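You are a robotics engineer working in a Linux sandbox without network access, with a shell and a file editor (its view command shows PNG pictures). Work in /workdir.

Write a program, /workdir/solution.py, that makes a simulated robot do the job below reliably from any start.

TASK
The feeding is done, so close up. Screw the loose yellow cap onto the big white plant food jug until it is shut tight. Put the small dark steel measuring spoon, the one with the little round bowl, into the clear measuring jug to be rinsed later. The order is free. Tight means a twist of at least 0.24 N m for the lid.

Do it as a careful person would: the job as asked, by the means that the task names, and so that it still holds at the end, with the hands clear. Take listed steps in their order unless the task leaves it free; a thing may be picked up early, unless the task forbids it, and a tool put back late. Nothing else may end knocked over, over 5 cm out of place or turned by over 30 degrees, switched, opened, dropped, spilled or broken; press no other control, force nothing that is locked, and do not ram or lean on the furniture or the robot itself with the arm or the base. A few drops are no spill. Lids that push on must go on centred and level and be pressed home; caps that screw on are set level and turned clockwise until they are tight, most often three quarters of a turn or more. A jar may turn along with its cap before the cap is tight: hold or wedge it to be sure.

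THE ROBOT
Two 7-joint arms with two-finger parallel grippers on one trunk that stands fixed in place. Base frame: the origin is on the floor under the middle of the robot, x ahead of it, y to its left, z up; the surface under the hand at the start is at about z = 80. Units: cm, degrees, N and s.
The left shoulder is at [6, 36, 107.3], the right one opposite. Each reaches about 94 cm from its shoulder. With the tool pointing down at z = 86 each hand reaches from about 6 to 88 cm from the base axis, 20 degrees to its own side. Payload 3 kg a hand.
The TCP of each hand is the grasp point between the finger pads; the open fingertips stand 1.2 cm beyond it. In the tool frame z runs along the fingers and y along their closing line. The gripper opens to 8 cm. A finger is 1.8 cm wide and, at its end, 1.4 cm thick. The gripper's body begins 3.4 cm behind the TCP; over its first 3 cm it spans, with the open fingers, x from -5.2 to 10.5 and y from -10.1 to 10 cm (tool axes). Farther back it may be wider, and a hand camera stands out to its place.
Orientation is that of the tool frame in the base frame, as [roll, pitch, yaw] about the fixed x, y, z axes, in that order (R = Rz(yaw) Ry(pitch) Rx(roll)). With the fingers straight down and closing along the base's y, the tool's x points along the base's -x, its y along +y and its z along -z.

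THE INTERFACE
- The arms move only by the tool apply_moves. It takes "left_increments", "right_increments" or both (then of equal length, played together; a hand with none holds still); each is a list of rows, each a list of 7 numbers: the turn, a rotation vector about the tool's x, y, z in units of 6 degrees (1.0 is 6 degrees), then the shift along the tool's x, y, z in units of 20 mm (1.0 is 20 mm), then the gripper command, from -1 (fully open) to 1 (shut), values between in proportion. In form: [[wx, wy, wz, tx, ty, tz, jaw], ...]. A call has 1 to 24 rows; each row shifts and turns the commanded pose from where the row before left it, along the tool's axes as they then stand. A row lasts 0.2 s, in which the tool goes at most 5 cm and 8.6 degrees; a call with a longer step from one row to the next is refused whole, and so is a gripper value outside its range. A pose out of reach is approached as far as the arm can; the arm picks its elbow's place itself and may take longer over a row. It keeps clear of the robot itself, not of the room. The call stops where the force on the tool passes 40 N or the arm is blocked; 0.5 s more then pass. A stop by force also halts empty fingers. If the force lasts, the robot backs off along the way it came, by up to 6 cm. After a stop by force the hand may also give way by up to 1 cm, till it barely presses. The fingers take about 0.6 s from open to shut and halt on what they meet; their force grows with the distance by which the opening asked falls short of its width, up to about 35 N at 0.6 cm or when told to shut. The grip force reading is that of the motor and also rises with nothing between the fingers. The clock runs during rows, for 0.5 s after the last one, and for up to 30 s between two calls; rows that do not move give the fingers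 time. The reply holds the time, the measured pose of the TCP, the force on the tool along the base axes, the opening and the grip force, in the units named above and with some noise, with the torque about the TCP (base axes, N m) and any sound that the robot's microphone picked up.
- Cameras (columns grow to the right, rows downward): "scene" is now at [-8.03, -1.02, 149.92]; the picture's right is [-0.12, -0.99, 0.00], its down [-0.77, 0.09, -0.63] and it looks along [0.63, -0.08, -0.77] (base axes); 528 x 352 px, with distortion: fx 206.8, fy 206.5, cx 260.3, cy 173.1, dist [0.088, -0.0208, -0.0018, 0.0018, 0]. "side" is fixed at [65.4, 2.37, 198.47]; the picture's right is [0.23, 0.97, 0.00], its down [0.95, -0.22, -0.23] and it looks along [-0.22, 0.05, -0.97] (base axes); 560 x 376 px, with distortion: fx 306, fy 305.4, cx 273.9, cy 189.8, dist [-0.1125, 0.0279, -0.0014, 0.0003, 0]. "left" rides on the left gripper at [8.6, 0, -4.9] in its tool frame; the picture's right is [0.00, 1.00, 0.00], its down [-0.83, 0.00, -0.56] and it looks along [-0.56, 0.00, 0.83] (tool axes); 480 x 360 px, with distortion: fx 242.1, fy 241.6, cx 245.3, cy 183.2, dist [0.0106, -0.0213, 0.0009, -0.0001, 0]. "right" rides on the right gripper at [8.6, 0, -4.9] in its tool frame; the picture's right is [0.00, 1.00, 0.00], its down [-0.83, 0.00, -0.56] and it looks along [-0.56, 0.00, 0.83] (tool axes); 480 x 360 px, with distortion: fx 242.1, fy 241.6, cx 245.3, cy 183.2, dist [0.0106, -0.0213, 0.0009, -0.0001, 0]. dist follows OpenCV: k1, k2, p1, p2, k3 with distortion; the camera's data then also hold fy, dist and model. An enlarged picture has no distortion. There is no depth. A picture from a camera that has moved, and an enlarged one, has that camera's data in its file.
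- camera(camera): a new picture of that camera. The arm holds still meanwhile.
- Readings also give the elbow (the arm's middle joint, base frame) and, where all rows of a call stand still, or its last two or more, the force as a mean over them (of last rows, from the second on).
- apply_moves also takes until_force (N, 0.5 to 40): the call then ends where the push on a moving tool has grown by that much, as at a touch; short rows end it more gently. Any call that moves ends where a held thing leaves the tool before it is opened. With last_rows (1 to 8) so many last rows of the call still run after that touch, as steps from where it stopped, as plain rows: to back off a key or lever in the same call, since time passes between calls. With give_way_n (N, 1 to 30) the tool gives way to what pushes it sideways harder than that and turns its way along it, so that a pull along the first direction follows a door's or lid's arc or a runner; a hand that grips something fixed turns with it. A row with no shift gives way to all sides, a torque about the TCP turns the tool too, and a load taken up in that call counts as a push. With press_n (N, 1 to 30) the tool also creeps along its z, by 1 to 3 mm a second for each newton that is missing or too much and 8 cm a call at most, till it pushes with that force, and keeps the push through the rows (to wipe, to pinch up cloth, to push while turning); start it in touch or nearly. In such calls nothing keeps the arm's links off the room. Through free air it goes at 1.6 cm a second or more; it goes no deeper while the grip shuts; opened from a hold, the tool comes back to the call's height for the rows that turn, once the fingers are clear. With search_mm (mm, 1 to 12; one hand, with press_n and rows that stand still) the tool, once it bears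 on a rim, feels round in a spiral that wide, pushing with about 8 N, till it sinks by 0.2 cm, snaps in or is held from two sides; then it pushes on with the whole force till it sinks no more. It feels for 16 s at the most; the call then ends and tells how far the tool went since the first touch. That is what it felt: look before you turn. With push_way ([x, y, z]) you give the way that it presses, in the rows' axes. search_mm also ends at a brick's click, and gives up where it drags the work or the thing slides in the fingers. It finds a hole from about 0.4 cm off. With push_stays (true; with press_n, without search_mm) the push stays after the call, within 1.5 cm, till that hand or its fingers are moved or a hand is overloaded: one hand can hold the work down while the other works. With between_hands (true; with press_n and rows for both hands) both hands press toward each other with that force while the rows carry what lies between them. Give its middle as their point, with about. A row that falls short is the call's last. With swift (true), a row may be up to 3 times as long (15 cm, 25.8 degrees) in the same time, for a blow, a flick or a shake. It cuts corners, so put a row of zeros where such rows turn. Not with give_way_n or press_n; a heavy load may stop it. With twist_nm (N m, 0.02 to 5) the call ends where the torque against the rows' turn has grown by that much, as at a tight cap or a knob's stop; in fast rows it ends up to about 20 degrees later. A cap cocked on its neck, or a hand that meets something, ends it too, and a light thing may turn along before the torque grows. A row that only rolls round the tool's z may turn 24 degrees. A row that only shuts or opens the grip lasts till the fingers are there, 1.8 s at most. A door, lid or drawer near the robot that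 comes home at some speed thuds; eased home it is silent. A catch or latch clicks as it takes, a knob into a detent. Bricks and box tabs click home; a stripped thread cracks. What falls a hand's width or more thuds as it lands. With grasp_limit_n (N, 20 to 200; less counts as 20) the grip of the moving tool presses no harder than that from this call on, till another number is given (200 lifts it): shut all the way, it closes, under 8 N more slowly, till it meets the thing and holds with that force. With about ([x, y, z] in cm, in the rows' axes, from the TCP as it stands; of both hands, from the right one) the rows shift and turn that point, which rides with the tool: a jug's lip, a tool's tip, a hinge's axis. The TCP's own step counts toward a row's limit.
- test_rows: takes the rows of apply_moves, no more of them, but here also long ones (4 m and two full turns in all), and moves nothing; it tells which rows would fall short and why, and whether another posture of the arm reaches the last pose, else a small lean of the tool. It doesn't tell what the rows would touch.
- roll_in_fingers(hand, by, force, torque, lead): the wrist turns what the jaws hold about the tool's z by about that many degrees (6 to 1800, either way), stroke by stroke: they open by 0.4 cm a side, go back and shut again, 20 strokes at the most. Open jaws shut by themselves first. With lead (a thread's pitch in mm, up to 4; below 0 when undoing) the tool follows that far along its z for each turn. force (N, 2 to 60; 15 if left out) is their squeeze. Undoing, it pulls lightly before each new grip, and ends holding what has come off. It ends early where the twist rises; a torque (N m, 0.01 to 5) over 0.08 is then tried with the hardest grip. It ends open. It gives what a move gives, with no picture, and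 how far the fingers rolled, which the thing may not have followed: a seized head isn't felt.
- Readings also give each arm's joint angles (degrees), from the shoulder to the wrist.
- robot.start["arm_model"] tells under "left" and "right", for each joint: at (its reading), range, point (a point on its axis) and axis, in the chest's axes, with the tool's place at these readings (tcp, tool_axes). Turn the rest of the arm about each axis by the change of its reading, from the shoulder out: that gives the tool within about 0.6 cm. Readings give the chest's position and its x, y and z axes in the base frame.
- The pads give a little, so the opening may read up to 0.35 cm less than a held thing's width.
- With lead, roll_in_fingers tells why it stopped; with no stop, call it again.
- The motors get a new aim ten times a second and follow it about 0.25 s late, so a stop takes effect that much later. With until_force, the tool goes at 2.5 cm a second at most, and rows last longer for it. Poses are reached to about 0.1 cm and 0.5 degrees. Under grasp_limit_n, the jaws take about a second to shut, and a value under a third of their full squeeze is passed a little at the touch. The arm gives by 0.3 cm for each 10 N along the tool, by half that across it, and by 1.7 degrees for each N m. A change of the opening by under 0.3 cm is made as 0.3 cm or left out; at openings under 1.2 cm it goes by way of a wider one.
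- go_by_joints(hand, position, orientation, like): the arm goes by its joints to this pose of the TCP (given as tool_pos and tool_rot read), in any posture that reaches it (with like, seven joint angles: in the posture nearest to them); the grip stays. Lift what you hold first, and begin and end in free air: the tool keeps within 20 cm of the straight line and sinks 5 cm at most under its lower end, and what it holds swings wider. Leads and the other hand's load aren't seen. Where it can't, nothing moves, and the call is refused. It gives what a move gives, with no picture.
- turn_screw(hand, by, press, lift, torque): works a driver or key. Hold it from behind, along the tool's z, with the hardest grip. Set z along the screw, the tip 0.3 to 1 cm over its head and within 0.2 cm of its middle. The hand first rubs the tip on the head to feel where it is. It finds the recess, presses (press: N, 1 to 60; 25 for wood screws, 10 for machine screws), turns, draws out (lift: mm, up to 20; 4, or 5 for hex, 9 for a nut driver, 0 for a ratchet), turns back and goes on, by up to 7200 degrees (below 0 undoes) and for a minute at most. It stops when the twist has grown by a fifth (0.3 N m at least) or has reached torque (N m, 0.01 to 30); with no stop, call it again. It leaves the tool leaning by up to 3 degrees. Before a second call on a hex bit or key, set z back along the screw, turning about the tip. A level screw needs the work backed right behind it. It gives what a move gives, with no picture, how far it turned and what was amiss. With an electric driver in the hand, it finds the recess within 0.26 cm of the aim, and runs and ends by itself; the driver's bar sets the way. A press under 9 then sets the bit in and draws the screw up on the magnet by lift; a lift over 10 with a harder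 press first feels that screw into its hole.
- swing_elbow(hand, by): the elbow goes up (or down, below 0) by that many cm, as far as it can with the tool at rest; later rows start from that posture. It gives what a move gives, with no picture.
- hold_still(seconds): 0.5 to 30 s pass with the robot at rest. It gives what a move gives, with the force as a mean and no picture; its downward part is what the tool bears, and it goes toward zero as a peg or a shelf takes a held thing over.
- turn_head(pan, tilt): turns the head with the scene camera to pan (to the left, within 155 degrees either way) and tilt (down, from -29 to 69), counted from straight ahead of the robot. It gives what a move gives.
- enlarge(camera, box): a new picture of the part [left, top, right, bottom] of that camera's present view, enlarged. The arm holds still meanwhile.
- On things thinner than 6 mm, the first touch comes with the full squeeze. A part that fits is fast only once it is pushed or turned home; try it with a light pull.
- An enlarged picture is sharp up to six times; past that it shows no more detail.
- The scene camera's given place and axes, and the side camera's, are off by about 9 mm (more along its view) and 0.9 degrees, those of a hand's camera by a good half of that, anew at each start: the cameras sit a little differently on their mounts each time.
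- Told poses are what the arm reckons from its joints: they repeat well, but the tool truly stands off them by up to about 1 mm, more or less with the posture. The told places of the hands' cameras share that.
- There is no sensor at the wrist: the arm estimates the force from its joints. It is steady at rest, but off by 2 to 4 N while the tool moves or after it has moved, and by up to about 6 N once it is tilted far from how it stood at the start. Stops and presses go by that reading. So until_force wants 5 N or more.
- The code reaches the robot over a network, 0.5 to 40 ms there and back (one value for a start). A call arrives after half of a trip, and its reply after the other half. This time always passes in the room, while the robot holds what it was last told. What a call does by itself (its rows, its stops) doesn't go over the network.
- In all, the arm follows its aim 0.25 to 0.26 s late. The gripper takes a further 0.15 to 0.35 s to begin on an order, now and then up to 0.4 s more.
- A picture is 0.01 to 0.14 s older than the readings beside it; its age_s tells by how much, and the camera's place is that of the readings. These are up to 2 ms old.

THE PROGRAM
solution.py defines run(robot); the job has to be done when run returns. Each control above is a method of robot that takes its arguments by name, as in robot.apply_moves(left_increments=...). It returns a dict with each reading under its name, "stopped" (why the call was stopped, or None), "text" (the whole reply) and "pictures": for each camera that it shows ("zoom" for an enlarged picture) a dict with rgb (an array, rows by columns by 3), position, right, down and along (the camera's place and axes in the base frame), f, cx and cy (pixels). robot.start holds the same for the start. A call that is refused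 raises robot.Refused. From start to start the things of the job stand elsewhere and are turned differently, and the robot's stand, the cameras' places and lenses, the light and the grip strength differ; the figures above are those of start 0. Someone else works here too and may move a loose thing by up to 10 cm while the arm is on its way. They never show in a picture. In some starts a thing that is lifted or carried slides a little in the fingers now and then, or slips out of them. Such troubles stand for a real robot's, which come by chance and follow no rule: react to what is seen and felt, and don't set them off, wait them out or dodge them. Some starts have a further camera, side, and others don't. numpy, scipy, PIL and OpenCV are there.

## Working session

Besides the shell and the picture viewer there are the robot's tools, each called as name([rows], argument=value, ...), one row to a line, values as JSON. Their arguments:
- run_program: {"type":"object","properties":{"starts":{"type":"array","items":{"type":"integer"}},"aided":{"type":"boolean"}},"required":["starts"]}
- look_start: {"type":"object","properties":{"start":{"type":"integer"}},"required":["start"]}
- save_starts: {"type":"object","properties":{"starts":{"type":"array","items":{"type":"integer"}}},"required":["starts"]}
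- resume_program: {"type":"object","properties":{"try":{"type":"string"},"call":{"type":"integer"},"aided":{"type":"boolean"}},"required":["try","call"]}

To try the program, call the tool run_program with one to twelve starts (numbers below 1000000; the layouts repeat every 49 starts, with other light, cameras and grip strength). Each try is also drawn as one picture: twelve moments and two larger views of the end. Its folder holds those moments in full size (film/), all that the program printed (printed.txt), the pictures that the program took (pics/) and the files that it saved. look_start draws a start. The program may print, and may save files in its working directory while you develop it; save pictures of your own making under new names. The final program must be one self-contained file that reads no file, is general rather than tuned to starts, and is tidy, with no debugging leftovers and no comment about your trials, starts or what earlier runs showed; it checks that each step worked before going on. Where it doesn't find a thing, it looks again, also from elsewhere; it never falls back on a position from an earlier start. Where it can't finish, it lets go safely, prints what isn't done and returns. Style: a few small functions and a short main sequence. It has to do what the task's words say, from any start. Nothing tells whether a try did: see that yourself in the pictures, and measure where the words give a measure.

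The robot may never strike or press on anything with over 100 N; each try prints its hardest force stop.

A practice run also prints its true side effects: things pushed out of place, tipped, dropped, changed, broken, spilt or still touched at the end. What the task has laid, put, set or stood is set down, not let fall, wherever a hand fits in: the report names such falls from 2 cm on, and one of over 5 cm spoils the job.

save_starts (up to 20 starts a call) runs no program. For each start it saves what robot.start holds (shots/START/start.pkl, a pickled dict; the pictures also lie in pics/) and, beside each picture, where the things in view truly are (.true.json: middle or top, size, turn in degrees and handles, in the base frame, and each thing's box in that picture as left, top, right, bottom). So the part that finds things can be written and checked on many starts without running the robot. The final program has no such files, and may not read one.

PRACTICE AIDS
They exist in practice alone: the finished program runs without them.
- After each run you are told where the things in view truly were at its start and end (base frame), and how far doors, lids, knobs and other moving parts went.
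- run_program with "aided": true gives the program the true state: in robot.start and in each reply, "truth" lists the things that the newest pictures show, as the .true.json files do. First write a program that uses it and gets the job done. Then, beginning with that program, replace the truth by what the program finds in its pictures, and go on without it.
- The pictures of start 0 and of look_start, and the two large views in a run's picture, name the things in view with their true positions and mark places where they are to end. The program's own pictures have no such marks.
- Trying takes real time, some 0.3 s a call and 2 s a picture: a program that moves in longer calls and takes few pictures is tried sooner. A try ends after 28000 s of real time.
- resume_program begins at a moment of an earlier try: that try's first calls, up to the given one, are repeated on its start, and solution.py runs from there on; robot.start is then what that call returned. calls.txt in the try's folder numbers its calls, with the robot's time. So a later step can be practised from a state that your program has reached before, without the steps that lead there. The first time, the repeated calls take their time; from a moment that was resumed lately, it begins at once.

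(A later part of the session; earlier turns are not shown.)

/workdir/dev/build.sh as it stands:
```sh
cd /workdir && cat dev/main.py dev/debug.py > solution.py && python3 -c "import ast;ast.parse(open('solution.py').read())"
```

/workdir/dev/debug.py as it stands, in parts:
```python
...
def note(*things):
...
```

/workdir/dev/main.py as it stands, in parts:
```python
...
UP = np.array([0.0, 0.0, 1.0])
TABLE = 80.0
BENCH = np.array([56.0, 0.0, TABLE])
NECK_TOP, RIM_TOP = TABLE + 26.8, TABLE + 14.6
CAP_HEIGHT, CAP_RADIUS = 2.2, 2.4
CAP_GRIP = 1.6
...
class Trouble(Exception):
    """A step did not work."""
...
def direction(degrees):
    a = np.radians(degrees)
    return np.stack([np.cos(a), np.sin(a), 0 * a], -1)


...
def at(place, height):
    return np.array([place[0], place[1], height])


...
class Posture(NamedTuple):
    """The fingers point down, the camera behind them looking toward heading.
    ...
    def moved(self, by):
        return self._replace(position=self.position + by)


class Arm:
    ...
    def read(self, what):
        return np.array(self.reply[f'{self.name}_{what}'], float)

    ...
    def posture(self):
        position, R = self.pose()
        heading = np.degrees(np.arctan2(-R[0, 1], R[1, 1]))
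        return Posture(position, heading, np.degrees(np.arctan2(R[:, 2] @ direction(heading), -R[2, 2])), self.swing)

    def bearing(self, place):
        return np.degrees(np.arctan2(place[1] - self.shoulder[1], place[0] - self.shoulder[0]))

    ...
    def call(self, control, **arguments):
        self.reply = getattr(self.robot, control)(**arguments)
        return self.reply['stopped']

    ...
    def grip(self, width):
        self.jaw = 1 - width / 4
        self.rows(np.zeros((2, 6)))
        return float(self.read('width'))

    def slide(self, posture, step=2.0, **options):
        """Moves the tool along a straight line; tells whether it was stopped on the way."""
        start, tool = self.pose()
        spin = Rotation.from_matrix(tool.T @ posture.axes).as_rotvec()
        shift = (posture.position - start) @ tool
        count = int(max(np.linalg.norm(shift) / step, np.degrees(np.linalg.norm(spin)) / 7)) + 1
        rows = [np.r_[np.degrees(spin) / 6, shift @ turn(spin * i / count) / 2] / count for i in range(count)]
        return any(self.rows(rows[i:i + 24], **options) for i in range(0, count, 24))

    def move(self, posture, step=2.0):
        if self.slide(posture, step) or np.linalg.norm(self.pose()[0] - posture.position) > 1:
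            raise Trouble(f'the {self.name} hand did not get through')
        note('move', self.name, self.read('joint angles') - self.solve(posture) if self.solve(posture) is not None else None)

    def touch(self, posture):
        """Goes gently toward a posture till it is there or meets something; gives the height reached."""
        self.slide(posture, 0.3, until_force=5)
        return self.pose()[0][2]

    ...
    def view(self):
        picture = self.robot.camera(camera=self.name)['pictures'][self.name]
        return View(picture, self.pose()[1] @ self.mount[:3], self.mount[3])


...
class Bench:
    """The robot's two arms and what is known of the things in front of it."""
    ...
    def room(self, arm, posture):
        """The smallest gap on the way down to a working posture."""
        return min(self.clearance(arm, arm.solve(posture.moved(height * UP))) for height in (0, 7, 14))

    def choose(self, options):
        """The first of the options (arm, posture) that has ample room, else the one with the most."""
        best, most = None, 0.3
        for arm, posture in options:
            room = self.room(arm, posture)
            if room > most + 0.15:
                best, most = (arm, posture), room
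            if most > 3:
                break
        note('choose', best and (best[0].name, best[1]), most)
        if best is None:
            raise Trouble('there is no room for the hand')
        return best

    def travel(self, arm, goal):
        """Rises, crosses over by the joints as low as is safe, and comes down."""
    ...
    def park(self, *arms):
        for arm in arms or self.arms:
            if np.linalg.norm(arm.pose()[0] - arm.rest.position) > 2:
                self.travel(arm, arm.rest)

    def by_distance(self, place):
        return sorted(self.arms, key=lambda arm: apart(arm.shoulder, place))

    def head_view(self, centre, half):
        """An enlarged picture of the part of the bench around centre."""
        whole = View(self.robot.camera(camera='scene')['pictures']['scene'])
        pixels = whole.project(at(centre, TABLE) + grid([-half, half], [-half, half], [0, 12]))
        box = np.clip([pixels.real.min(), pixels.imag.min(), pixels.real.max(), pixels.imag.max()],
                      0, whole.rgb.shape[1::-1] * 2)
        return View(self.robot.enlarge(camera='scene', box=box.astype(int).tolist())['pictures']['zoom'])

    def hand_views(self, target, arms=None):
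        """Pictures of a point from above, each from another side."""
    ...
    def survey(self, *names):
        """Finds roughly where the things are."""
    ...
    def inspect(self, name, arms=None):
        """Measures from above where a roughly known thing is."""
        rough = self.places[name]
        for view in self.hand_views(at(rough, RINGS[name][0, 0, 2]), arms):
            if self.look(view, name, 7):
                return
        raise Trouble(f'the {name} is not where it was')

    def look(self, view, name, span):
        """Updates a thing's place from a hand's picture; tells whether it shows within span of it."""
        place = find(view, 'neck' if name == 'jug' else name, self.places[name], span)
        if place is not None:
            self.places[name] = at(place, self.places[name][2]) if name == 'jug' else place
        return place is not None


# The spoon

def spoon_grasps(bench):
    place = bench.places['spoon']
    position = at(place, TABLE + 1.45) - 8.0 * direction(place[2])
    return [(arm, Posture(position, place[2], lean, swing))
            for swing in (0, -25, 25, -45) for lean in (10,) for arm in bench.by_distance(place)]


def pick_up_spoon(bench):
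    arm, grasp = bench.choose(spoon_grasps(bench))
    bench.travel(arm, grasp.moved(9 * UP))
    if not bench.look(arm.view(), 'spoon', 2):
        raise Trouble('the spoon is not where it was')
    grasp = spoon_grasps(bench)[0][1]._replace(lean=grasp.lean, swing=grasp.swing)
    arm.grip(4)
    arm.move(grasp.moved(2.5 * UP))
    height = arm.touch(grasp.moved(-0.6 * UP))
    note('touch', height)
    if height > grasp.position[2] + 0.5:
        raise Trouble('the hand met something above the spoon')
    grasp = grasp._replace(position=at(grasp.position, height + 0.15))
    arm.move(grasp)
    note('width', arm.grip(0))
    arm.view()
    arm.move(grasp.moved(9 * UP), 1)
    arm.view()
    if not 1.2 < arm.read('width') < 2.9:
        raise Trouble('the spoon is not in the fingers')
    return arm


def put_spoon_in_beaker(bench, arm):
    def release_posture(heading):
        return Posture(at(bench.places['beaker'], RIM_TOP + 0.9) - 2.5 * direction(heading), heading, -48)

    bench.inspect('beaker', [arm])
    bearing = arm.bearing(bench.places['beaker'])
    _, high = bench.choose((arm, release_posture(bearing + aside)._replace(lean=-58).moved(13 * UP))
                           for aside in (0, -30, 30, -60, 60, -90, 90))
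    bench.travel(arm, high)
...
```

```bash
cd /workdir && cut -c1-260 runs/015_start5/notes.txt
```

```text
    TRUTH plant food jug [39.6, -8.2, 93.4] yaw -147.0 tilt 0
    TRUTH measuring spoon [76.0, 5.6, 80.4] yaw -25.0 tilt 10
    TRUTH measuring jug [57.1, 21.5, 87.3] yaw -90.0 tilt 1
1 go_by_joints go<travel<park<lookouts t=3.4 left [35.97, 50.03, 135.02] [-179.9, -19.7, -179.9] w=8.0 F=[0.9, -1.5, -0.3] T=[0.03, 0.07, 0.04]  
2 go_by_joints go<travel<park<lookouts t=5.5 right [36.0, -50.04, 135.0] [179.8, -20.1, -179.9] w=8.0 F=[0.3, -1.5, 0.3] T=[0.18, -0.19, 0.0]  
3 turn_head lookouts<survey<rinse_spoon<attempt
4 camera head_view<lookouts<survey<rinse_spoon<attempt
5 enlarge head_view<lookouts<survey<rinse_spoon<attempt
    find jug [38.66 -7.24 32.  ] 0.45 ERR [-0.94  0.96] yaw -147.0
    find beaker [58.01 23.9   0.  ] 0.30 ERR [0.91 0.9 ] yaw -90.0
    find spoon [ 80.64   4.69 335.  ] 0.47 ERR [0.92 0.82] yaw -25.0
6 go_by_joints go<travel<hand_views<inspect t=10.7 right [40.56, -5.53, 120.0] [-179.9, -26.0, -138.8] w=8.0 F=[1.0, -2.7, -1.6] T=[0.38, -0.06, -0.22]  
    TRUTH lid [40.0, 10.0, 81.1] yaw -90.0 tilt 0
7 camera view<hand_views<inspect<rinse_spoon<attempt
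    find neck [39.42 -8.21  0.  ] 0.60 ERR [-0.18 -0.01] yaw -147.0
8 go_by_joints go<travel<park<travel t=13.3 right [36.01, -50.0, 134.99] [-179.9, -19.8, 179.8] w=8.0 F=[-0.4, -2.2, -0.3] T=[0.32, -0.25, -0.22]  
9 go_by_joints go<travel<hand_views<inspect t=15.8 left [58.81, 23.78, 120.08] [-179.9, -26.0, 167.0] w=8.0 F=[0.3, -0.4, -0.5] T=[0.01, 0.11, 0.13]  
10 camera view<hand_views<inspect<rinse_spoon<attempt
    find beaker [57.   22.81  0.  ] 0.44 ERR [-0.1  -0.19] yaw -90.0
11 go_by_joints go<travel<hand_views<inspect t=18.4 left [57.42, 14.46, 120.04] [-180.0, 5.1, 157.1] w=8.0 F=[-0.5, -1.4, -0.2] T=[0.08, -0.13, -0.04]  
12 camera view<hand_views<inspect<rinse_spoon<attempt
    find spoon [ 79.19   3.9  335.5 ] 0.51 ERR [-0.52  0.03] yaw -25.0
    choose ('left', Posture(position=array([71.91,  7.22, 81.45]), heading=np.float64(335.5), lean=10, swing=0)) 1.03
13 go_by_joints go<travel<pick_up_spoon<rinse_spoon t=20.3 left [71.96, 7.18, 105.98] [-179.9, 9.8, 155.5] w=8.0 F=[0.4, -0.2, 0.6] T=[-0.13, -0.25, 0.05]  
14 apply_moves slide<move t=22.5 left [71.94, 7.26, 90.52] [179.8, 10.2, 155.5] w=8.0 F=[0.1, -0.5, 0.4] T=[0.14, -0.26, 0.3]  
    move left [-0.12 -0.12  0.18  0.21 -0.33 -0.29  0.32]
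15 camera view<pick_up_spoon<rinse_spoon<attempt
    find spoon [ 79.82   3.75 335.12] 0.41 ERR [ 0.1  -0.12] yaw -25.0
16 apply_moves grip<pick_up_spoon<rinse_spoon t=24.0 left [71.94, 7.26, 90.52] [179.8, 10.2, 155.5] w=4.0 F=[0.0, -0.4, 0.6] T=[0.11, -0.23, 0.25]  
17 apply_moves slide<move t=25.3 left [72.57, 7.07, 83.99] [179.9, 10.1, 155.0] w=4.0 F=[-0.9, -2.9, 0.2] T=[0.19, -0.16, 0.24]  
    move left [-0.26 -0.05  0.44 -0.01 -0.67 -0.05  0.46]
18 apply_moves slide<touch t=28.2 left [72.56, 7.11, 81.35] [180.0, 9.6, 155.1] w=4.0 F=[-0.4, -0.4, -0.4] T=[-0.13, -0.16, 0.04] stopped in row 11 (left hand): the force on the tool changed by as much as was asked; the commanded pose now lies on the row's lin
    touch 81.35
19 apply_moves slide<move t=28.9 left [72.54, 7.1, 81.5] [-179.7, 10.3, 155.1] w=4.0 F=[-1.0, -0.1, -1.4] T=[-0.19, -0.27, 0.16]  
    move left [-0.66 -0.08  0.83  0.25 -0.48 -0.48  0.08]
20 apply_moves grip<pick_up_spoon<rinse_spoon t=30.2 left [72.54, 7.1, 81.52] [-179.7, 10.3, 155.1] w=1.88 F=[-0.8, -0.2, -1.3] T=[-0.19, -0.25, 0.13]  
    width 1.88
21 camera view<pick_up_spoon<rinse_spoon<attempt
22 apply_moves slide<move t=32.6 left [72.56, 7.15, 90.45] [179.8, 10.0, 155.0] w=1.88 F=[-1.1, -0.5, -1.2] T=[0.0, -0.27, 0.16]  
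    TRUTH measuring spoon [76.0, 5.6, 89.3] yaw -24.0 tilt 10
    move left [-0.56 -0.05  0.75  0.06 -0.84 -0.12  0.52]
23 camera view<pick_up_spoon<rinse_spoon<attempt
24 apply_moves slide<move t=34.6 left [72.58, 7.18, 106.01] [179.8, 10.0, 155.0] w=1.88 F=[-0.7, 0.1, -0.5] T=[0.0, -0.27, 0.09]  
    TRUTH measuring spoon [76.0, 5.7, 104.9] yaw -24.0 tilt 10
    move left [-0.94 -0.02  1.28 -0.1  -0.91  0.01  0.45]
25 go_by_joints go<travel<hand_views<inspect t=36.6 left [57.82, 22.59, 119.98] [180.0, -26.2, 165.6] w=1.88 F=[1.2, -0.5, -1.0] T=[0.27, 0.08, 0.12]  
    TRUTH measuring spoon [60.1, 22.1, 116.9] yaw -13.0 tilt 27
26 camera view<hand_views<inspect<put_spoon_in_beaker<rinse_spoon
    find beaker [56.96 22.76  0.  ] 0.44 ERR [-0.14 -0.24] yaw -90.0
    choose ('left', Posture(position=array([ 54.54,  23.39, 108.5 ]), heading=np.float64(-14.549710028017437), lean=-58, swing=0.0)) 12.83
27 go_by_joints go<travel<put_spoon_in_beaker<rinse_spoon t=38.0 left [54.57, 23.43, 108.5] [-179.7, -58.0, 165.3] w=1.88 F=[2.9, -1.6, -0.8] T=[0.11, 0.1, 0.13]  
    TRUTH measuring spoon [55.0, 23.4, 104.6] yaw -12.0 tilt 58
28 camera view<put_spoon_in_beaker<rinse_spoon<attempt
    find beaker [56.16 24.47  0.  ] 0.16 ERR [-0.94  1.47] yaw -90.0
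29 camera view<attempt<<module>
30 apply_moves grip<attempt t=40.1 left [54.57, 23.44, 108.5] [-179.7, -58.0, 165.3] w=8.0 F=[2.8, -1.5, -0.7] T=[0.12, 0.09, 0.14]  ['heard: thud']
    TRUTH measuring spoon [54.6, 23.8, 85.6] yaw -17.0 tilt 57
31 camera view<attempt<<module>
32 apply_moves grip<attempt t=41.0 right [35.98, -50.0, 135.0] [-179.8, -19.8, 179.9] w=8.0 F=[0.6, -1.6, 0.7] T=[0.29, -0.17, -0.16]  
33 go_by_joints go<travel<park<lookouts t=43.3 left [35.96, 50.01, 135.06] [179.9, -19.9, 180.0] w=8.0 F=[1.6, -1.5, -0.5] T=[0.06, -0.05, 0.12]  
34 turn_head lookouts<survey<rinse_spoon<attempt
35 camera head_view<lookouts<survey<rinse_spoon<attempt
36 enlarge head_view<lookouts<survey<rinse_spoon<attempt
    find jug [38.66 -7.24 32.  ] 0.45 ERR [-0.94  0.96] yaw -147.0
    find beaker [57.95 24.23  0.  ] 0.26 ERR [0.85 1.13] yaw -90.0
    find spoon [41.42  2.33 42.25] 0.32 ERR [-17.1  -20.27] yaw -17.0
37 camera head_view<lookouts<survey<rinse_spoon<attempt
38 enlarge head_view<lookouts<survey<rinse_spoon<attempt
    find spoon [ 68.29  -1.53 122.12] 0.30 ERR [  9.77 -24.13] yaw -17.0
39 camera head_view<lookouts<survey<rinse_spoon<attempt
40 enlarge head_view<lookouts<survey<rinse_spoon<attempt
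    find spoon [ 68.26  -1.45 122.12] 0.30 ERR [  9.74 -24.05] yaw -17.0
41 camera head_view<lookouts<survey<rinse_spoon<attempt
42 enlarge head_view<lookouts<survey<rinse_spoon<attempt
    find spoon [ 88.76  27.03 148.62] 0.36 ERR [30.24  4.43] yaw -17.0
43 go_by_joints go<travel<hand_views<inspect t=49.6 right [40.53, -5.53, 120.0] [-179.7, -26.0, -138.9] w=8.0 F=[1.7, -1.3, 0.1] T=[0.09, -0.18, -0.17]  
44 camera view<hand_views<inspect<rinse_spoon<attempt
    find neck [39.44 -8.2   0.  ] 0.58 ERR [-0.16 -0.  ] yaw -147.0
45 go_by_joints go<travel<park<travel t=52.4 right [35.99, -50.02, 135.06] [-179.9, -20.0, 180.0] w=8.0 F=[1.1, 0.0, -0.3] T=[0.04, -0.05, -0.08]  
46 go_by_joints go<travel<hand_views<inspect t=54.9 left [58.71, 24.24, 120.02] [-179.9, -26.0, 167.4] w=8.0 F=[0.9, -0.9, -1.8] T=[0.12, -0.01, 0.23]  
47 camera view<hand_views<inspect<rinse_spoon<attempt
    find beaker [56.88 22.95  0.  ] 0.43 ERR [-0.22 -0.15] yaw -90.0
48 go_by_joints go<travel<hand_views<inspect t=57.4 left [63.74, 29.77, 120.03] [-180.0, 4.8, 174.0] w=8.0 F=[-0.8, -0.2, -0.5] T=[0.1, -0.16, 0.22]  
49 camera view<hand_views<inspect<rinse_spoon<attempt
    find spoon [ 84.61  31.92 118.62] 0.26 ERR [26.08  9.32] yaw -17.0
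50 camera view<attempt<<module>
51 apply_moves grip<attempt t=58.6 left [63.74, 29.74, 120.04] [-180.0, 4.9, 174.0] w=8.0 F=[-0.5, -0.3, -1.1] T=[0.0, -0.24, 0.11]  
52 camera view<attempt<<module>
53 apply_moves grip<attempt t=59.6 right [36.02, -49.99, 135.05] [-179.8, -20.0, 180.0] w=8.0 F=[0.1, -1.7, -0.1] T=[0.1, -0.05, 0.0]  
54 go_by_joints go<travel<park<lookouts t=61.5 left [35.98, 50.02, 135.01] [-179.8, -20.0, 179.9] w=8.0 F=[-0.8, -0.9, -1.1] T=[0.09, -0.08, 0.17]  
55 turn_head lookouts<survey<close_jug<attempt
56 camera head_view<lookouts<survey<close_jug<attempt
57 enlarge head_view<lookouts<survey<close_jug<attempt
    find jug [38.66 -7.24 32.  ] 0.45 ERR [-0.94  0.96] yaw -147.0
    find cap [40.09 11.21  0.  ] 0.63 ERR [0.09 1.21] yaw -90.0
58 go_by_joints go<travel<hand_views<inspect t=66.1 right [40.55, -5.5, 119.94] [-179.6, -26.1, -138.9] w=8.0 F=[1.7, -1.5, 0.7] T=[0.27, -0.21, -0.21]  
59 camera view<hand_views<inspect<close_jug<attempt
    find neck [39.44 -8.21  0.  ] 0.59 ERR [-0.16 -0.01] yaw -147.0
60 go_by_joints go<travel<park<travel t=68.9 right [35.99, -50.02, 134.95] [179.9, -19.8, -180.0] w=8.0 F=[0.3, -0.8, -0.8] T=[0.2, 0.07, -0.23]  
61 go_by_joints go<travel<hand_views<inspect t=71.9 left [39.41, 11.78, 120.03] [-179.9, -26.0, 144.1] w=8.0 F=[0.6, -0.2, -0.6] T=[0.13, 0.07, 0.13]  
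62 camera view<hand_views<inspect<close_jug<attempt
    find cap [39.49  9.95  0.  ] 0.46 ERR [-0.51 -0.05] yaw -90.0
    choose ('left', Posture(position=array([39.49,  9.95, 81.6 ]), heading=np.float64(-97.84297772083585), lean=0, swing=0)) 3.99
63 go_by_joints go<travel<pick_up_cap<close_jug t=74.2 left [39.53, 10.01, 106.02] [179.9, 0.1, 82.1] w=8.0 F=[-1.6, -0.7, 0.4] T=[0.04, -0.27, 0.34]  
64 apply_moves slide<move t=76.6 left [39.41, 10.03, 88.57] [-180.0, 0.0, 82.2] w=8.0 F=[-0.3, -0.9, 0.5] T=[0.03, -0.07, 0.29]  
    move left [ 0.66 -0.1  -0.59  0.17 -0.1   0.03  0.1 ]
65 camera view<pick_up_cap<close_jug<attempt
    find cap [39.89  9.99  0.  ] 0.46 ERR [-0.11 -0.01] yaw -90.0
66 apply_moves slide<move t=77.6 left [39.9, 9.97, 84.59] [-179.9, -0.1, 82.2] w=8.0 F=[0.9, -0.1, -0.2] T=[0.02, 0.05, 0.08]  
    move left [ 0.48  0.03 -0.45 -0.2   0.09  0.17 -0.02]
67 camera view<pick_up_cap<close_jug<attempt
68 apply_moves slide<touch t=80.2 left [39.93, 9.96, 81.64] [-180.0, 0.0, 82.2] w=8.0 F=[-0.1, -0.8, 1.0] T=[0.14, -0.23, 0.31]  
69 apply_moves grip<pick_up_cap<close_jug t=82.2 left [39.92, 9.97, 81.64] [-180.0, 0.0, 82.2] w=4.72 F=[-0.2, -0.9, 0.9] T=[0.14, -0.23, 0.3]  
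    width 4.72
70 camera view<pick_up_cap<close_jug<attempt
71 apply_moves slide<move t=84.2 left [39.88, 9.99, 88.57] [-180.0, 0.0, 82.2] w=4.72 F=[-0.5, -1.0, -0.7] T=[0.1, -0.06, -0.03]  
    TRUTH lid [39.9, 10.1, 88.0] yaw -90.0 tilt 0
    move left [-0.19 -0.01  0.22  0.01 -0.   -0.    0.07]
    choose ('left', Posture(position=array([ 39.44,  -8.21, 116.8 ]), heading=np.float64(-52.87354398068437), lean=np.float64(6.337397446096826e-31), swing=0.0)) 8.30
72 apply_moves slide<move t=86.7 left [39.92, 9.9, 105.93] [-180.0, -0.1, 82.2] w=4.72 F=[-0.2, -0.4, 0.2] T=[-0.09, 0.01, 0.11]  
    TRUTH lid [39.9, 10.0, 105.4] yaw -90.0 tilt 0
    move left [-0.76  0.19  0.79 -0.12  0.29 -0.07 -0.18]
73 go_by_joints go<travel<set_cap_on_neck<close_jug t=88.9 left [39.45, -8.3, 116.7] [179.9, 0.1, 126.8] w=4.72 F=[1.1, -0.3, -1.2] T=[0.01, 0.11, 0.03]  
    TRUTH lid [39.4, -8.3, 116.2] yaw -45.0 tilt 0
74 camera view<set_cap_on_neck<close_jug<attempt
    find neck [39.07 -7.64  0.  ] 0.36 ERR [-0.53  0.56] yaw -147.0
75 apply_moves slide<move t=90.3 left [39.08, -7.6, 109.9] [-180.0, 0.1, 127.2] w=4.72 F=[-1.2, -2.3, -0.5] T=[0.31, -0.25, 0.03]  
    TRUTH lid [39.1, -7.6, 109.4] yaw -45.0 tilt 0
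    move left [-4.81 -0.17  4.8   0.05  0.1   0.01  0.05]
76 camera view<set_cap_on_neck<close_jug<attempt
77 apply_moves slide<touch t=92.4 left [39.08, -7.65, 108.43] [-180.0, 0.1, 127.2] w=4.72 F=[-0.9, -0.3, 0.6] T=[-0.17, -0.01, 0.18] stopped in row 7 (left hand): the force on the tool changed by as much as was asked; the commanded pose now lies on the row's l
    TRUTH lid [39.1, -7.6, 107.9] yaw -45.0 tilt 0
    seat 108.43
78 camera view<set_cap_on_neck<close_jug<attempt
79 apply_moves slide<move t=94.2 left [39.42, -8.12, 116.79] [-179.9, -0.6, 127.2] w=4.72 F=[-0.3, -1.4, 0.2] T=[0.16, -0.22, -0.04]  
    TRUTH lid [39.4, -8.1, 116.3] yaw -45.0 tilt 0
    move left [-5.56  0.25  5.39 -0.34  0.2   0.68 -0.1 ]
80 camera view<attempt<<module>
81 apply_moves grip<attempt t=95.5 left [39.43, -8.13, 116.78] [-179.9, -0.6, 127.2] w=8.0 F=[-0.2, -1.4, 0.4] T=[0.16, -0.23, -0.02]  ['heard: thud']
    TRUTH lid [27.2, -6.9, 82.4] yaw -83.0 tilt 90
82 camera view<attempt<<module>
    TRUTH lid [27.2, -7.4, 82.4] yaw 97.0 tilt 90
83 apply_moves grip<attempt t=96.5 right [35.98, -50.02, 134.95] [179.9, -19.8, -179.9] w=8.0 F=[0.7, -0.8, 0.0] T=[0.07, -0.24, 0.03]  
    TRUTH lid [28.4, -17.5, 82.4] yaw -83.0 tilt 90
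84 go_by_joints go<travel<park<lookouts t=99.2 left [35.96, 49.99, 134.91] [-179.9, -20.2, 180.0] w=8.0 F=[1.1, -1.2, -0.2] T=[0.1, 0.19, 0.09]  
85 turn_head lookouts<survey<close_jug<attempt
86 camera head_view<lookouts<survey<close_jug<attempt
87 enlarge head_view<lookouts<survey<close_jug<attempt
    find jug [38.66 -7.24 32.  ] 0.46 ERR [-0.94  0.96] yaw -147.0
    find cap [ 30.04 -30.49   0.  ] 0.40 ERR [  1.64 -12.99] yaw -83.0
88 go_by_joints go<travel<hand_views<inspect t=103.8 right [40.54, -5.54, 120.0] [179.9, -25.9, -138.4] w=8.0 F=[1.1, -1.8, -0.7] T=[0.2, -0.18, -0.24]  
89 camera view<hand_views<inspect<close_jug<attempt
    find neck [39.44 -8.2   0.  ] 0.60 ERR [-0.16  0.  ] yaw -147.0
90 go_by_joints go<travel<hand_views<inspect t=105.8 right [29.15, -30.7, 120.03] [179.7, -26.0, -167.0] w=8.0 F=[0.9, 1.0, 1.2] T=[0.38, -0.18, -0.09]  
    TRUTH lid [30.0, -30.7, 82.4] yaw -83.0 tilt 90
91 camera view<hand_views<inspect<close_jug<attempt
    find cap [ 30.94 -30.73   0.  ] 0.30 ERR [ 0.94 -0.03] yaw -83.0
92 go_by_joints go<travel<hand_views<inspect t=107.6 right [18.26, -33.17, 119.95] [180.0, -10.0, -167.0] w=8.0 F=[0.6, -2.0, 0.4] T=[0.23, -0.21, -0.08]  
93 camera view<hand_views<inspect<close_jug<attempt
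    find cap [ 30.33 -30.84   0.  ] 0.42 ERR [ 0.33 -0.14] yaw -83.0
    choose ('left', Posture(position=array([ 30.33, -30.84,  81.6 ]), heading=np.float64(-69.9767154112165), lean=0, swing=0)) 3.88
94 go_by_joints go<travel<park<travel t=109.9 right [36.01, -49.99, 134.98] [179.9, -20.0, -179.7] w=8.0 F=[0.8, -1.3, 0.1] T=[-0.12, 0.12, -0.03]  
95 go_by_joints go<travel<pick_up_cap<close_jug t=114.0 left [30.39, -30.81, 106.01] [179.9, 0.0, 110.0] w=8.0 F=[-0.8, -0.3, -0.9] T=[0.05, -0.24, 0.11]  
96 apply_moves slide<move t=116.7 left [30.27, -30.84, 88.67] [179.9, 0.0, 110.0] w=8.0 F=[-0.5, -0.3, 0.7] T=[-0.01, -0.28, 0.22]  
    move left [-5.79  0.16  7.32 -0.06 -6.11  0.3   3.41]
97 camera view<pick_up_cap<close_jug<attempt
    find cap [ 29.92 -32.25   0.  ] 0.28 ERR [-0.08 -1.55] yaw -83.0
98 camera view<attempt<<module>
99 apply_moves grip<attempt t=117.8 left [30.27, -30.83, 88.67] [179.9, 0.0, 110.0] w=8.0 F=[-0.3, -0.2, 0.5] T=[-0.02, -0.29, 0.2]  
100 camera view<attempt<<module>
101 apply_moves grip<attempt t=118.7 right [35.98, -50.01, 135.0] [180.0, -20.0, -179.7] w=8.0 F=[1.3, -1.7, -0.2] T=[0.2, -0.06, -0.06]  
102 apply_moves slide<move t=120.5 left [30.32, -30.79, 105.97] [179.9, -0.1, 110.0] w=8.0 F=[-0.4, -1.1, -0.3] T=[0.07, -0.19, 0.12]  
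    move left [-6.84  0.3   9.23 -0.1  -5.01  0.19  2.58]
103 go_by_joints go<travel<park t=123.6 left [35.99, 50.06, 135.07] [-179.9, -20.1, 179.9] w=8.0 F=[0.2, -0.3, 0.0] T=[0.0, -0.07, 0.08]  
```

```bash
cd /workdir && cat > dev/show.py <<'E'
import sys,pickle,cv2,numpy as np
# show.py cols width run:n,n,n run:n ...
cols,W=int(sys.argv[1]),int(sys.argv[2]); ims=[]
for a in sys.argv[3:]:
    r,ns=a.split(':'); st,L=pickle.load(open(f'/workdir/runs/{r.replace("/","_start")}/log.pkl','rb'))
    for n,who,k,P,tr,last in L:
        if (ns[0].isdigit() and str(n) in ns.split(',')) or (not ns[0].isdigit() and any(x in who for x in ns.split(','))):
            im=list(P.values())[0]['rgb'][...,::-1]; H=W*3//4; s=min(W/im.shape[1],H/im.shape[0]); im=cv2.resize(im,None,fx=s,fy=s,interpolation=cv2.INTER_CUBIC if s>1 else cv2.INTER_AREA)
            c=np.zeros((H,W,3),np.uint8); c[:im.shape[0],:im.shape[1]]=im[:H,:W]; cv2.putText(c,f'{r}:{n}',(4,14),0,.5,(0,0,255),1); ims.append(c)
while len(ims)%cols: ims.append(ims[0]*0)
cv2.imwrite('/workdir/dev/a.png',np.vstack([np.hstack(ims[i:i+cols]) for i in range(0,len(ims),cols)]))
E
python3 dev/show.py 4 450 015/5:7,10,12,15,21,23,26,28,62,65,67,70,74,76,78,97; grep -n "TRUTH\|find\|heard" runs/015_start1/notes.txt | cut -c1-200 | head -50
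```

```text
1:    TRUTH plant food jug [30.1, -25.0, 93.4] yaw -112.0 tilt 0
2:    TRUTH measuring spoon [76.0, 0.6, 80.4] yaw -25.0 tilt 10
3:    TRUTH measuring jug [57.1, 16.5, 87.3] yaw -90.0 tilt 1
9:    find jug [ 29.71 -22.41  68.  ] 0.47 ERR [-0.39  2.59] yaw -112.0
10:    find beaker [58.16 19.85  0.  ] 0.34 ERR [1.06 1.85] yaw -90.0
11:    find spoon [ 81.23   1.25 337.12] 0.48 ERR [1.51 2.38] yaw -25.0
14:    find neck [ 30.08 -24.79   0.  ] 0.61 ERR [-0.02  0.21] yaw -112.0
18:    find beaker [57.36 17.5   0.  ] 0.45 ERR [ 0.26 -0.5 ] yaw -90.0
20:    TRUTH lid [40.0, 5.0, 81.1] yaw -90.0 tilt 0
22:    find spoon [ 79.96  -1.69 335.  ] 0.51 ERR [ 0.24 -0.56] yaw -25.0
29:    find spoon [ 80.39  -1.26 336.  ] 0.39 ERR [ 0.67 -0.13] yaw -25.0
41:    TRUTH measuring spoon [76.0, 0.7, 89.5] yaw -26.0 tilt 10
45:    TRUTH measuring spoon [76.0, 0.7, 104.9] yaw -26.0 tilt 10
48:    TRUTH measuring spoon [54.8, 14.8, 117.9] yaw 44.0 tilt 10
50:    find beaker [57.33 18.08  0.  ] 0.39 ERR [0.23 0.08] yaw -90.0
55:31 apply_moves grip<attempt t=41.0 right [52.86, 12.83, 120.01] [179.9, -9.9, -133.8] w=7.97 F=[-1.6, 0.6, -0.6] T=[0.05, -0.06, 0.04]  ['heard: thud, thud']
56:    TRUTH measuring spoon [58.5, 17.2, 85.0] yaw -140.0 tilt 80
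61:    find jug [ 29.72 -22.4   68.  ] 0.47 ERR [-0.38  2.6 ] yaw -112.0
62:    find beaker [58.14 19.87  0.  ] 0.29 ERR [1.04 1.87] yaw -90.0
63:    find spoon [ 70.81  45.14 275.12] 0.33 ERR [15.45 30.58] yaw -140.0
66:    find neck [ 30.08 -24.82   0.  ] 0.61 ERR [-0.02  0.18] yaw -112.0
70:    find beaker [57.36 17.59  0.  ] 0.40 ERR [ 0.26 -0.41] yaw -90.0
73:    find spoon [ 71.08  43.26 300.12] 0.27 ERR [15.72 28.69] yaw -140.0
76:    find spoon [ 73.39  47.66 300.25] 0.23 ERR [18.03 33.1 ] yaw -140.0
79:    find spoon [ 76.08  49.91 258.  ] 0.23 ERR [20.72 35.34] yaw -140.0
82:    find spoon [ 70.53  43.23 189.12] 0.26 ERR [15.17 28.67] yaw -140.0
91:    find jug [ 29.72 -22.4   68.  ] 0.47 ERR [-0.38  2.6 ] yaw -112.0
92:    find cap [40.94  6.94  0.  ] 0.62 ERR [0.94 1.94] yaw -90.0
95:    find neck [ 30.08 -24.79   0.  ] 0.61 ERR [-0.02  0.21] yaw -112.0
99:    find cap [39.96  4.44  0.  ] 0.45 ERR [-0.04 -0.56] yaw -90.0
106:    find cap [40.01  4.97  0.  ] 0.58 ERR [ 0.01 -0.03] yaw -90.0
115:    TRUTH lid [39.9, 4.9, 88.0] yaw -90.0 tilt 0
119:    TRUTH lid [39.8, 4.9, 105.4] yaw -90.0 tilt 0
122:    TRUTH lid [30.1, -24.8, 116.2] yaw -115.0 tilt 0
124:    find neck [ 29.6  -25.18   0.  ] 0.38 ERR [-0.5  -0.18] yaw -112.0
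126:    TRUTH lid [29.6, -25.1, 109.3] yaw -115.0 tilt 0
130:    TRUTH lid [29.6, -25.1, 107.9] yaw -115.0 tilt 0
134:    TRUTH lid [30.0, -24.8, 116.1] yaw -115.0 tilt 0
139:83 apply_moves grip<attempt t=103.0 right [30.01, -24.79, 116.71] [179.9, -0.1, -155.4] w=7.99 F=[0.9, 1.7, -1.2] T=[-0.11, 0.08, 0.03]  ['heard: thud, thud']
144:    find jug [ 29.72 -22.4   68.  ] 0.47 ERR [-0.38  2.6 ] yaw -112.0
145:    find cap [ 31.07 -32.24   0.  ] 0.00 ERR [ 1.07 -7.44] yaw -115.0
148:    find cap [73.3  -4.17  0.  ] 0.00 ERR [43.3  20.63] yaw -115.0
151:    find cap [ 50.09 -34.46   0.  ] 0.00 ERR [20.09 -9.66] yaw -115.0
154:    find cap [67.34 14.77  0.  ] 0.00 ERR [37.34 39.57] yaw -115.0
157:    find cap [ 50.07 -34.45   0.  ] 0.00 ERR [20.07 -9.65] yaw -115.0
160:    find cap [16.3   7.11  0.  ] 0.39 ERR [-13.7   31.91] yaw -115.0
164:    find neck [ 30.07 -24.79   0.  ] 0.60 ERR [-0.03  0.21] yaw -112.0
167:    TRUTH lid [12.9, 5.7, 75.1] yaw -91.0 tilt 0
169:    find cap [12.93  6.2   0.  ] 0.39 ERR [0.03 0.5 ] yaw -91.0
176:    find cap [12.21  4.35  0.  ] 0.11 ERR [-0.69 -1.35] yaw -91.0
```

View /workdir/dev/a.png

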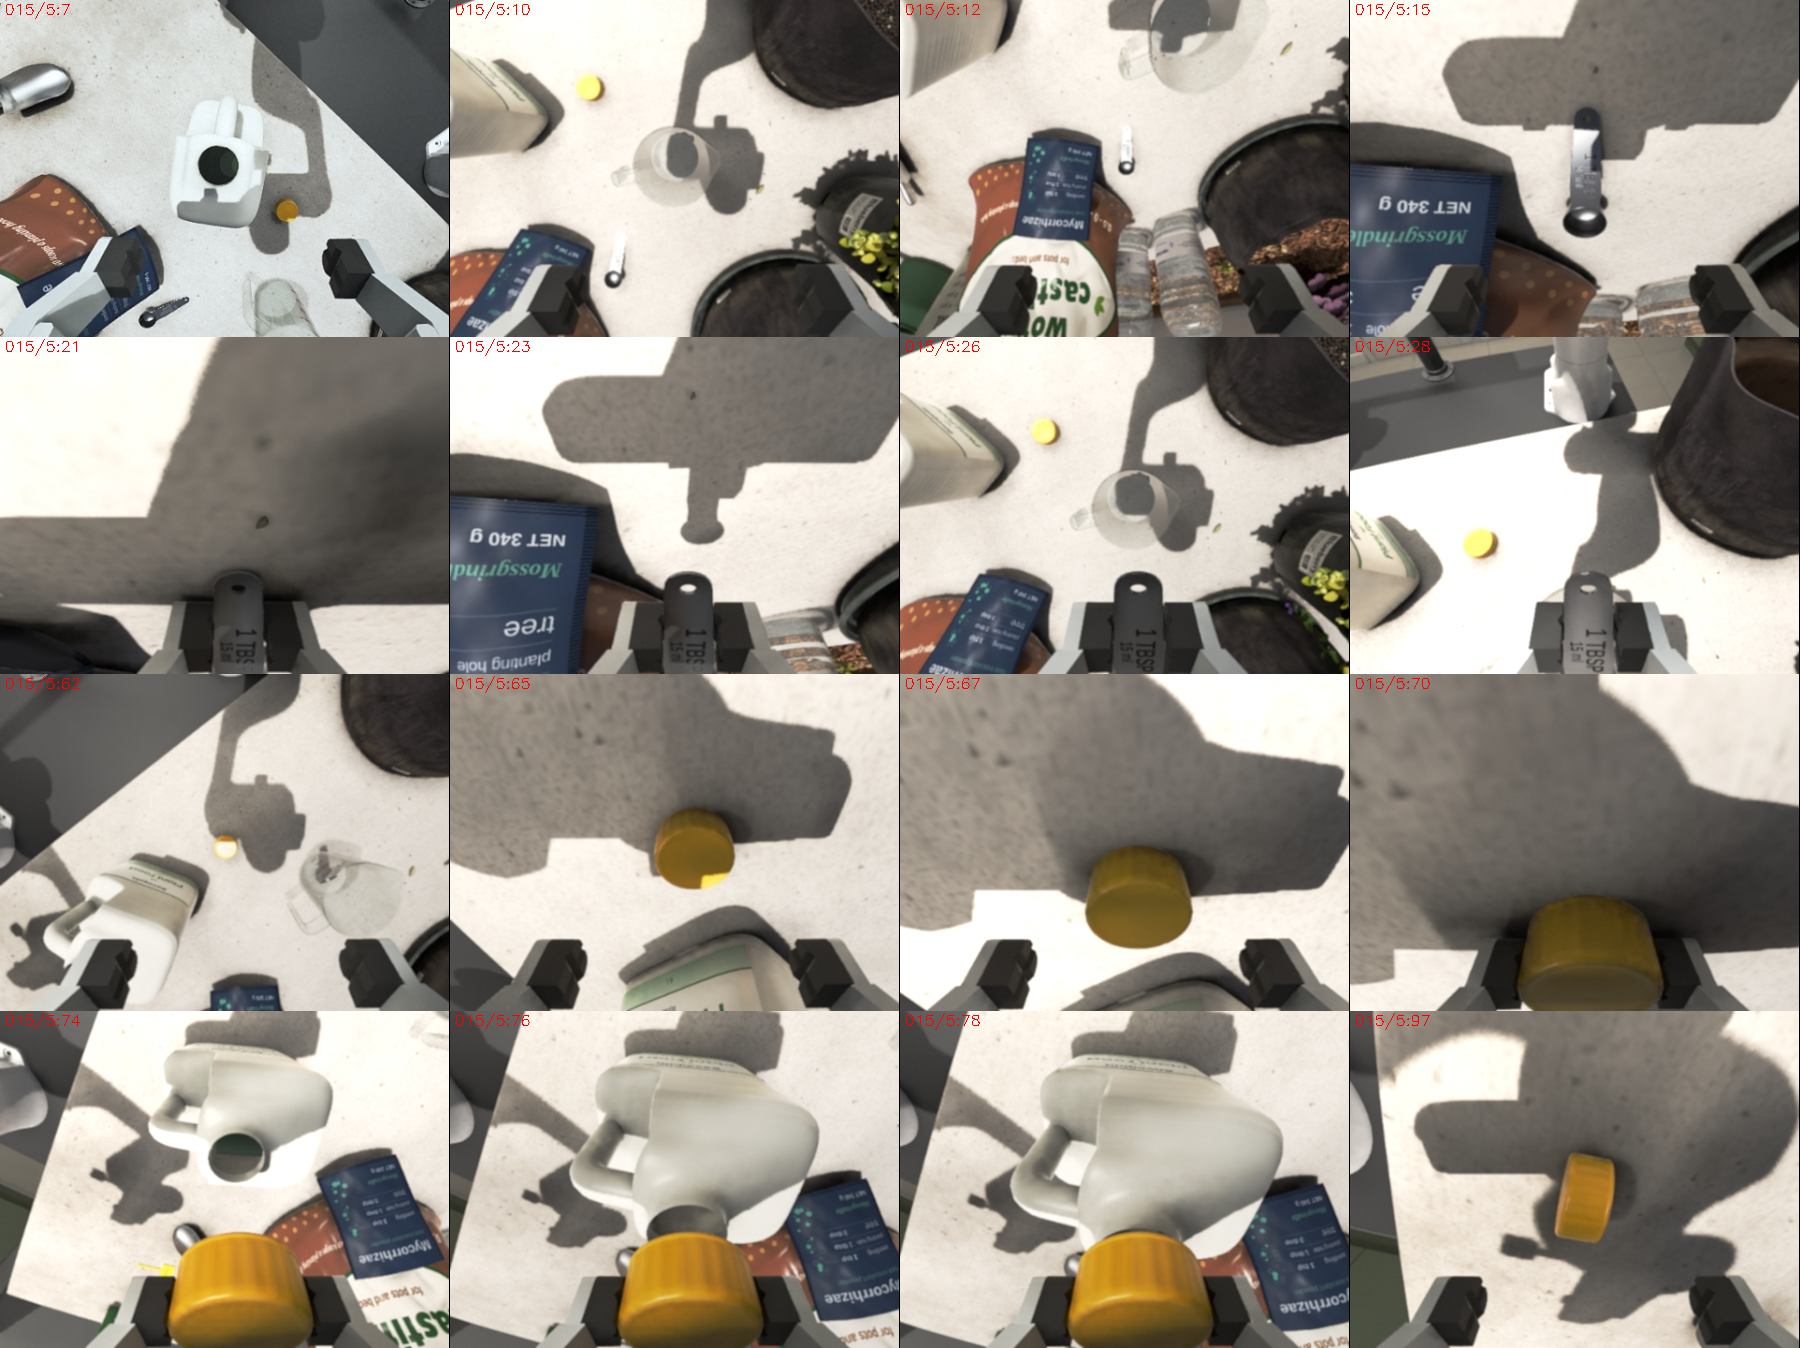

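```bash
cd /workdir && python3 - <<'E'
s=open('dev/main.py').read()
i=s.index('# The spoon\n')
s=s[:i]+'''# The spoon

def spoon_grasp(place, swing):
    return Posture(at(place, TABLE + 1.45) - 8.0 * direction(place[2]), place[2], 10, swing)


def release_postures(bench, arm):
    """The spoon hangs into the beaker, the hand leaning out toward the free place where the spoon lay."""
    x, y, _ = bench.places['spoon'] - bench.places['beaker']
    headings = np.degrees(np.arctan2(y, x)) + np.array([0, 25, -25, -50, -75, -100, -125])
    rim = at(bench.places['beaker'], RIM_TOP + 0.9)
    return [(arm, Posture(rim - 2.5 * direction(heading), heading, -48)) for heading in headings]


def pick_up_spoon(bench):
    bench.survey('jug', 'beaker', 'spoon')
    for name in ('jug', 'beaker', 'spoon'):
        bench.inspect(name)
    arm, grasp = bench.choose([(arm, spoon_grasp(bench.places['spoon'], swing)) for swing in (0, -25, 25, -45)
                               for arm in bench.arms], 1)
    bench.travel(arm, grasp.moved(9 * UP))
    bench.confirm(arm, 'spoon')
    grasp = spoon_grasp(bench.places['spoon'], grasp.swing)
    arm.grip(4)
    arm.move(grasp.moved(2.5 * UP))
    height = arm.touch(grasp.moved(-0.6 * UP))
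    note('touch', height)
    if height > grasp.position[2] + 0.5:
        raise Trouble('the hand met something above the spoon')
    grasp = grasp._replace(position=at(grasp.position, height + 0.15))
    arm.move(grasp)
    note('width', arm.grip(0))
    arm.view()
    arm.move(grasp.moved(9 * UP), 1)
    arm.view()
    if not 1.2 < arm.read('width') < 2.9:
        raise Trouble('the spoon is not in the fingers')
    return arm


def put_spoon_in_beaker(bench, arm):
    bench.inspect('beaker', [arm])
    _, low = bench.choose((arm, posture.moved(4 * UP)) for _, posture in release_postures(bench, arm))
    low = low.moved(-4 * UP)
    bench.travel(arm, low._replace(lean=-58).moved(12 * UP))
    bench.head_view(bench.places['beaker'], 14)
    arm.move(low._replace(lean=-58).moved(5 * UP))
    arm.slide(low, 0.5, until_force=6)
    arm.view()
    bench.head_view(bench.places['beaker'], 14)
    if not arm.holds():
        raise Trouble('the spoon slipped out of the fingers')
    arm.grip(3)
    arm.move(low.moved(12 * UP))
    arm.grip(8)


def rinse_spoon(bench):
    arm = bench.holder()
    if arm:
        bench.survey('beaker')
    put_spoon_in_beaker(bench, arm or pick_up_spoon(bench))
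    next(bench.hand_views(at(bench.places['beaker'], RIM_TOP - 6)))
    bench.park()
    bench.head_view(bench.places['beaker'], 14)


# The cap

def neck_postures(bench, arm, lean, height):
    position = at(bench.places['jug'], height)
    return [(arm, Posture(position, arm.bearing(position) + aside, lean)) for aside in (0, -40, 40, -80, 80, -120, 120)]


def cap_grasps(bench):
    position = at(bench.places['cap'], TABLE + CAP_GRIP)
    arms = [arm for arm in bench.by_distance(bench.places['jug'])
            if any(bench.room(*option) > 3 for option in neck_postures(bench, arm, 0, NECK_TOP + 5))]
    return [(arm, Posture(position, arm.bearing(position) + aside, lean, swing))
            for lean in (0, 10, 18) for swing in (0, -25, 25) for arm in arms
            for aside in sorted(range(-180, 180, 20), key=abs)]


def pick_up_cap(bench):
    bench.survey('jug', 'cap')
    for name in ('jug', 'cap'):
        bench.inspect(name)
    arm, grasp = bench.choose(cap_grasps(bench))
    bench.travel(arm, grasp.moved(7 * UP))
    bench.confirm(arm, 'cap')
    grasp = grasp._replace(position=at(bench.places['cap'], grasp.position[2]))
    arm.move(grasp.moved(3 * UP))
    if arm.touch(grasp) > grasp.position[2] + 0.4:
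        raise Trouble('the hand met something above the cap')
    note('width', arm.grip(0))
    arm.view()
    arm.move(grasp.moved(7 * UP), 1)
    if abs(arm.read('width') - 2 * CAP_RADIUS) > 0.4:
        raise Trouble('the cap is not in the fingers')
    bench.grasp = grasp
    return arm


def set_cap_on_neck(bench, arm):
    _, high = bench.choose(neck_postures(bench, arm, bench.grasp.lean, NECK_TOP + 6))
    bench.travel(arm, high._replace(lean=-22).moved(5 * direction(high.heading) + 2 * UP))
    bench.confirm(arm, 'jug')
    seat = high._replace(position=at(bench.places['jug'], NECK_TOP))
    arm.move(seat.moved(3.5 * UP))
    arm.view()
    height = arm.touch(seat.moved(-0.6 * UP))
    note('seat', height)
    arm.view()
    if height > NECK_TOP + 0.5:
        arm.move(high)
        raise Trouble('the cap did not go onto the neck')
    arm.grip(6.5)
    arm.move(seat._replace(lean=0))


def tighten_cap(bench, arm):
    arm.call('roll_in_fingers', hand=arm.name, by=720, force=30, torque=0.45, lead=4)
    note('roll', [l for l in arm.reply['text'].splitlines() if not l.startswith(('left', 'right', 'chest', 'head', 'time'))], arm.posture())
    arm.grip(8)
    arm.move(arm.posture().moved(7 * UP))
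    arm.view()


def close_jug(bench):
    arm = bench.holder()
    if arm:
        bench.survey('jug')
        bench.inspect('jug', [arm])
    arm = arm or pick_up_cap(bench)
    set_cap_on_neck(bench, arm)
    tighten_cap(bench, arm)


def attempt(bench, step):
    for _ in range(3):
        try:
            return step(bench)
        except (Trouble, bench.robot.Refused) as trouble:
            print(f'{step.__name__}: {trouble}')
            note('TROUBLE', trouble)
            for arm in bench.arms:
                if not arm.holds():
                    arm.grip(8)


def run(robot):
    bench = Bench(robot)
    attempt(bench, rinse_spoon)
    attempt(bench, close_jug)
    bench.park()
    bench.head_view(BENCH, 38)
'''
s=s.replace('''    def choose(self, options):
        """The first of the options (arm, posture) that has ample room, else the one with the most."""''','''    def choose(self, options, ample=3.0):
        """The first of the options (arm, posture) that has ample room, else the one with the most."""''').replace("if most > 3:","if most > ample:")
s=s.replace('''        return place is not None

''','''        return place is not None

    def confirm(self, arm, name):
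        """A last look from close by."""
        if not self.look(arm.view(), name, 2):
            raise Trouble(f'the {name} is not where it was')

    def holder(self):
        return next((arm for arm in self.arms if arm.holds()), None)

''')
s=s.replace('''    def slide(self''','''    def holds(self):
        return self.jaw == 1 and self.read('width') > 0.8

    def slide(self''')
open('dev/main.py','w').write(s)
E
sh dev/build.sh
cat > dev/sum.sh <<'E'
# sum.sh run  : short account of each try
for d in /workdir/runs/$1_start*; do echo "== $(basename $d)"; grep -E "$2" $d/notes.txt | cut -c1-${3:-200}; done
E
```

```text
(no output)
```

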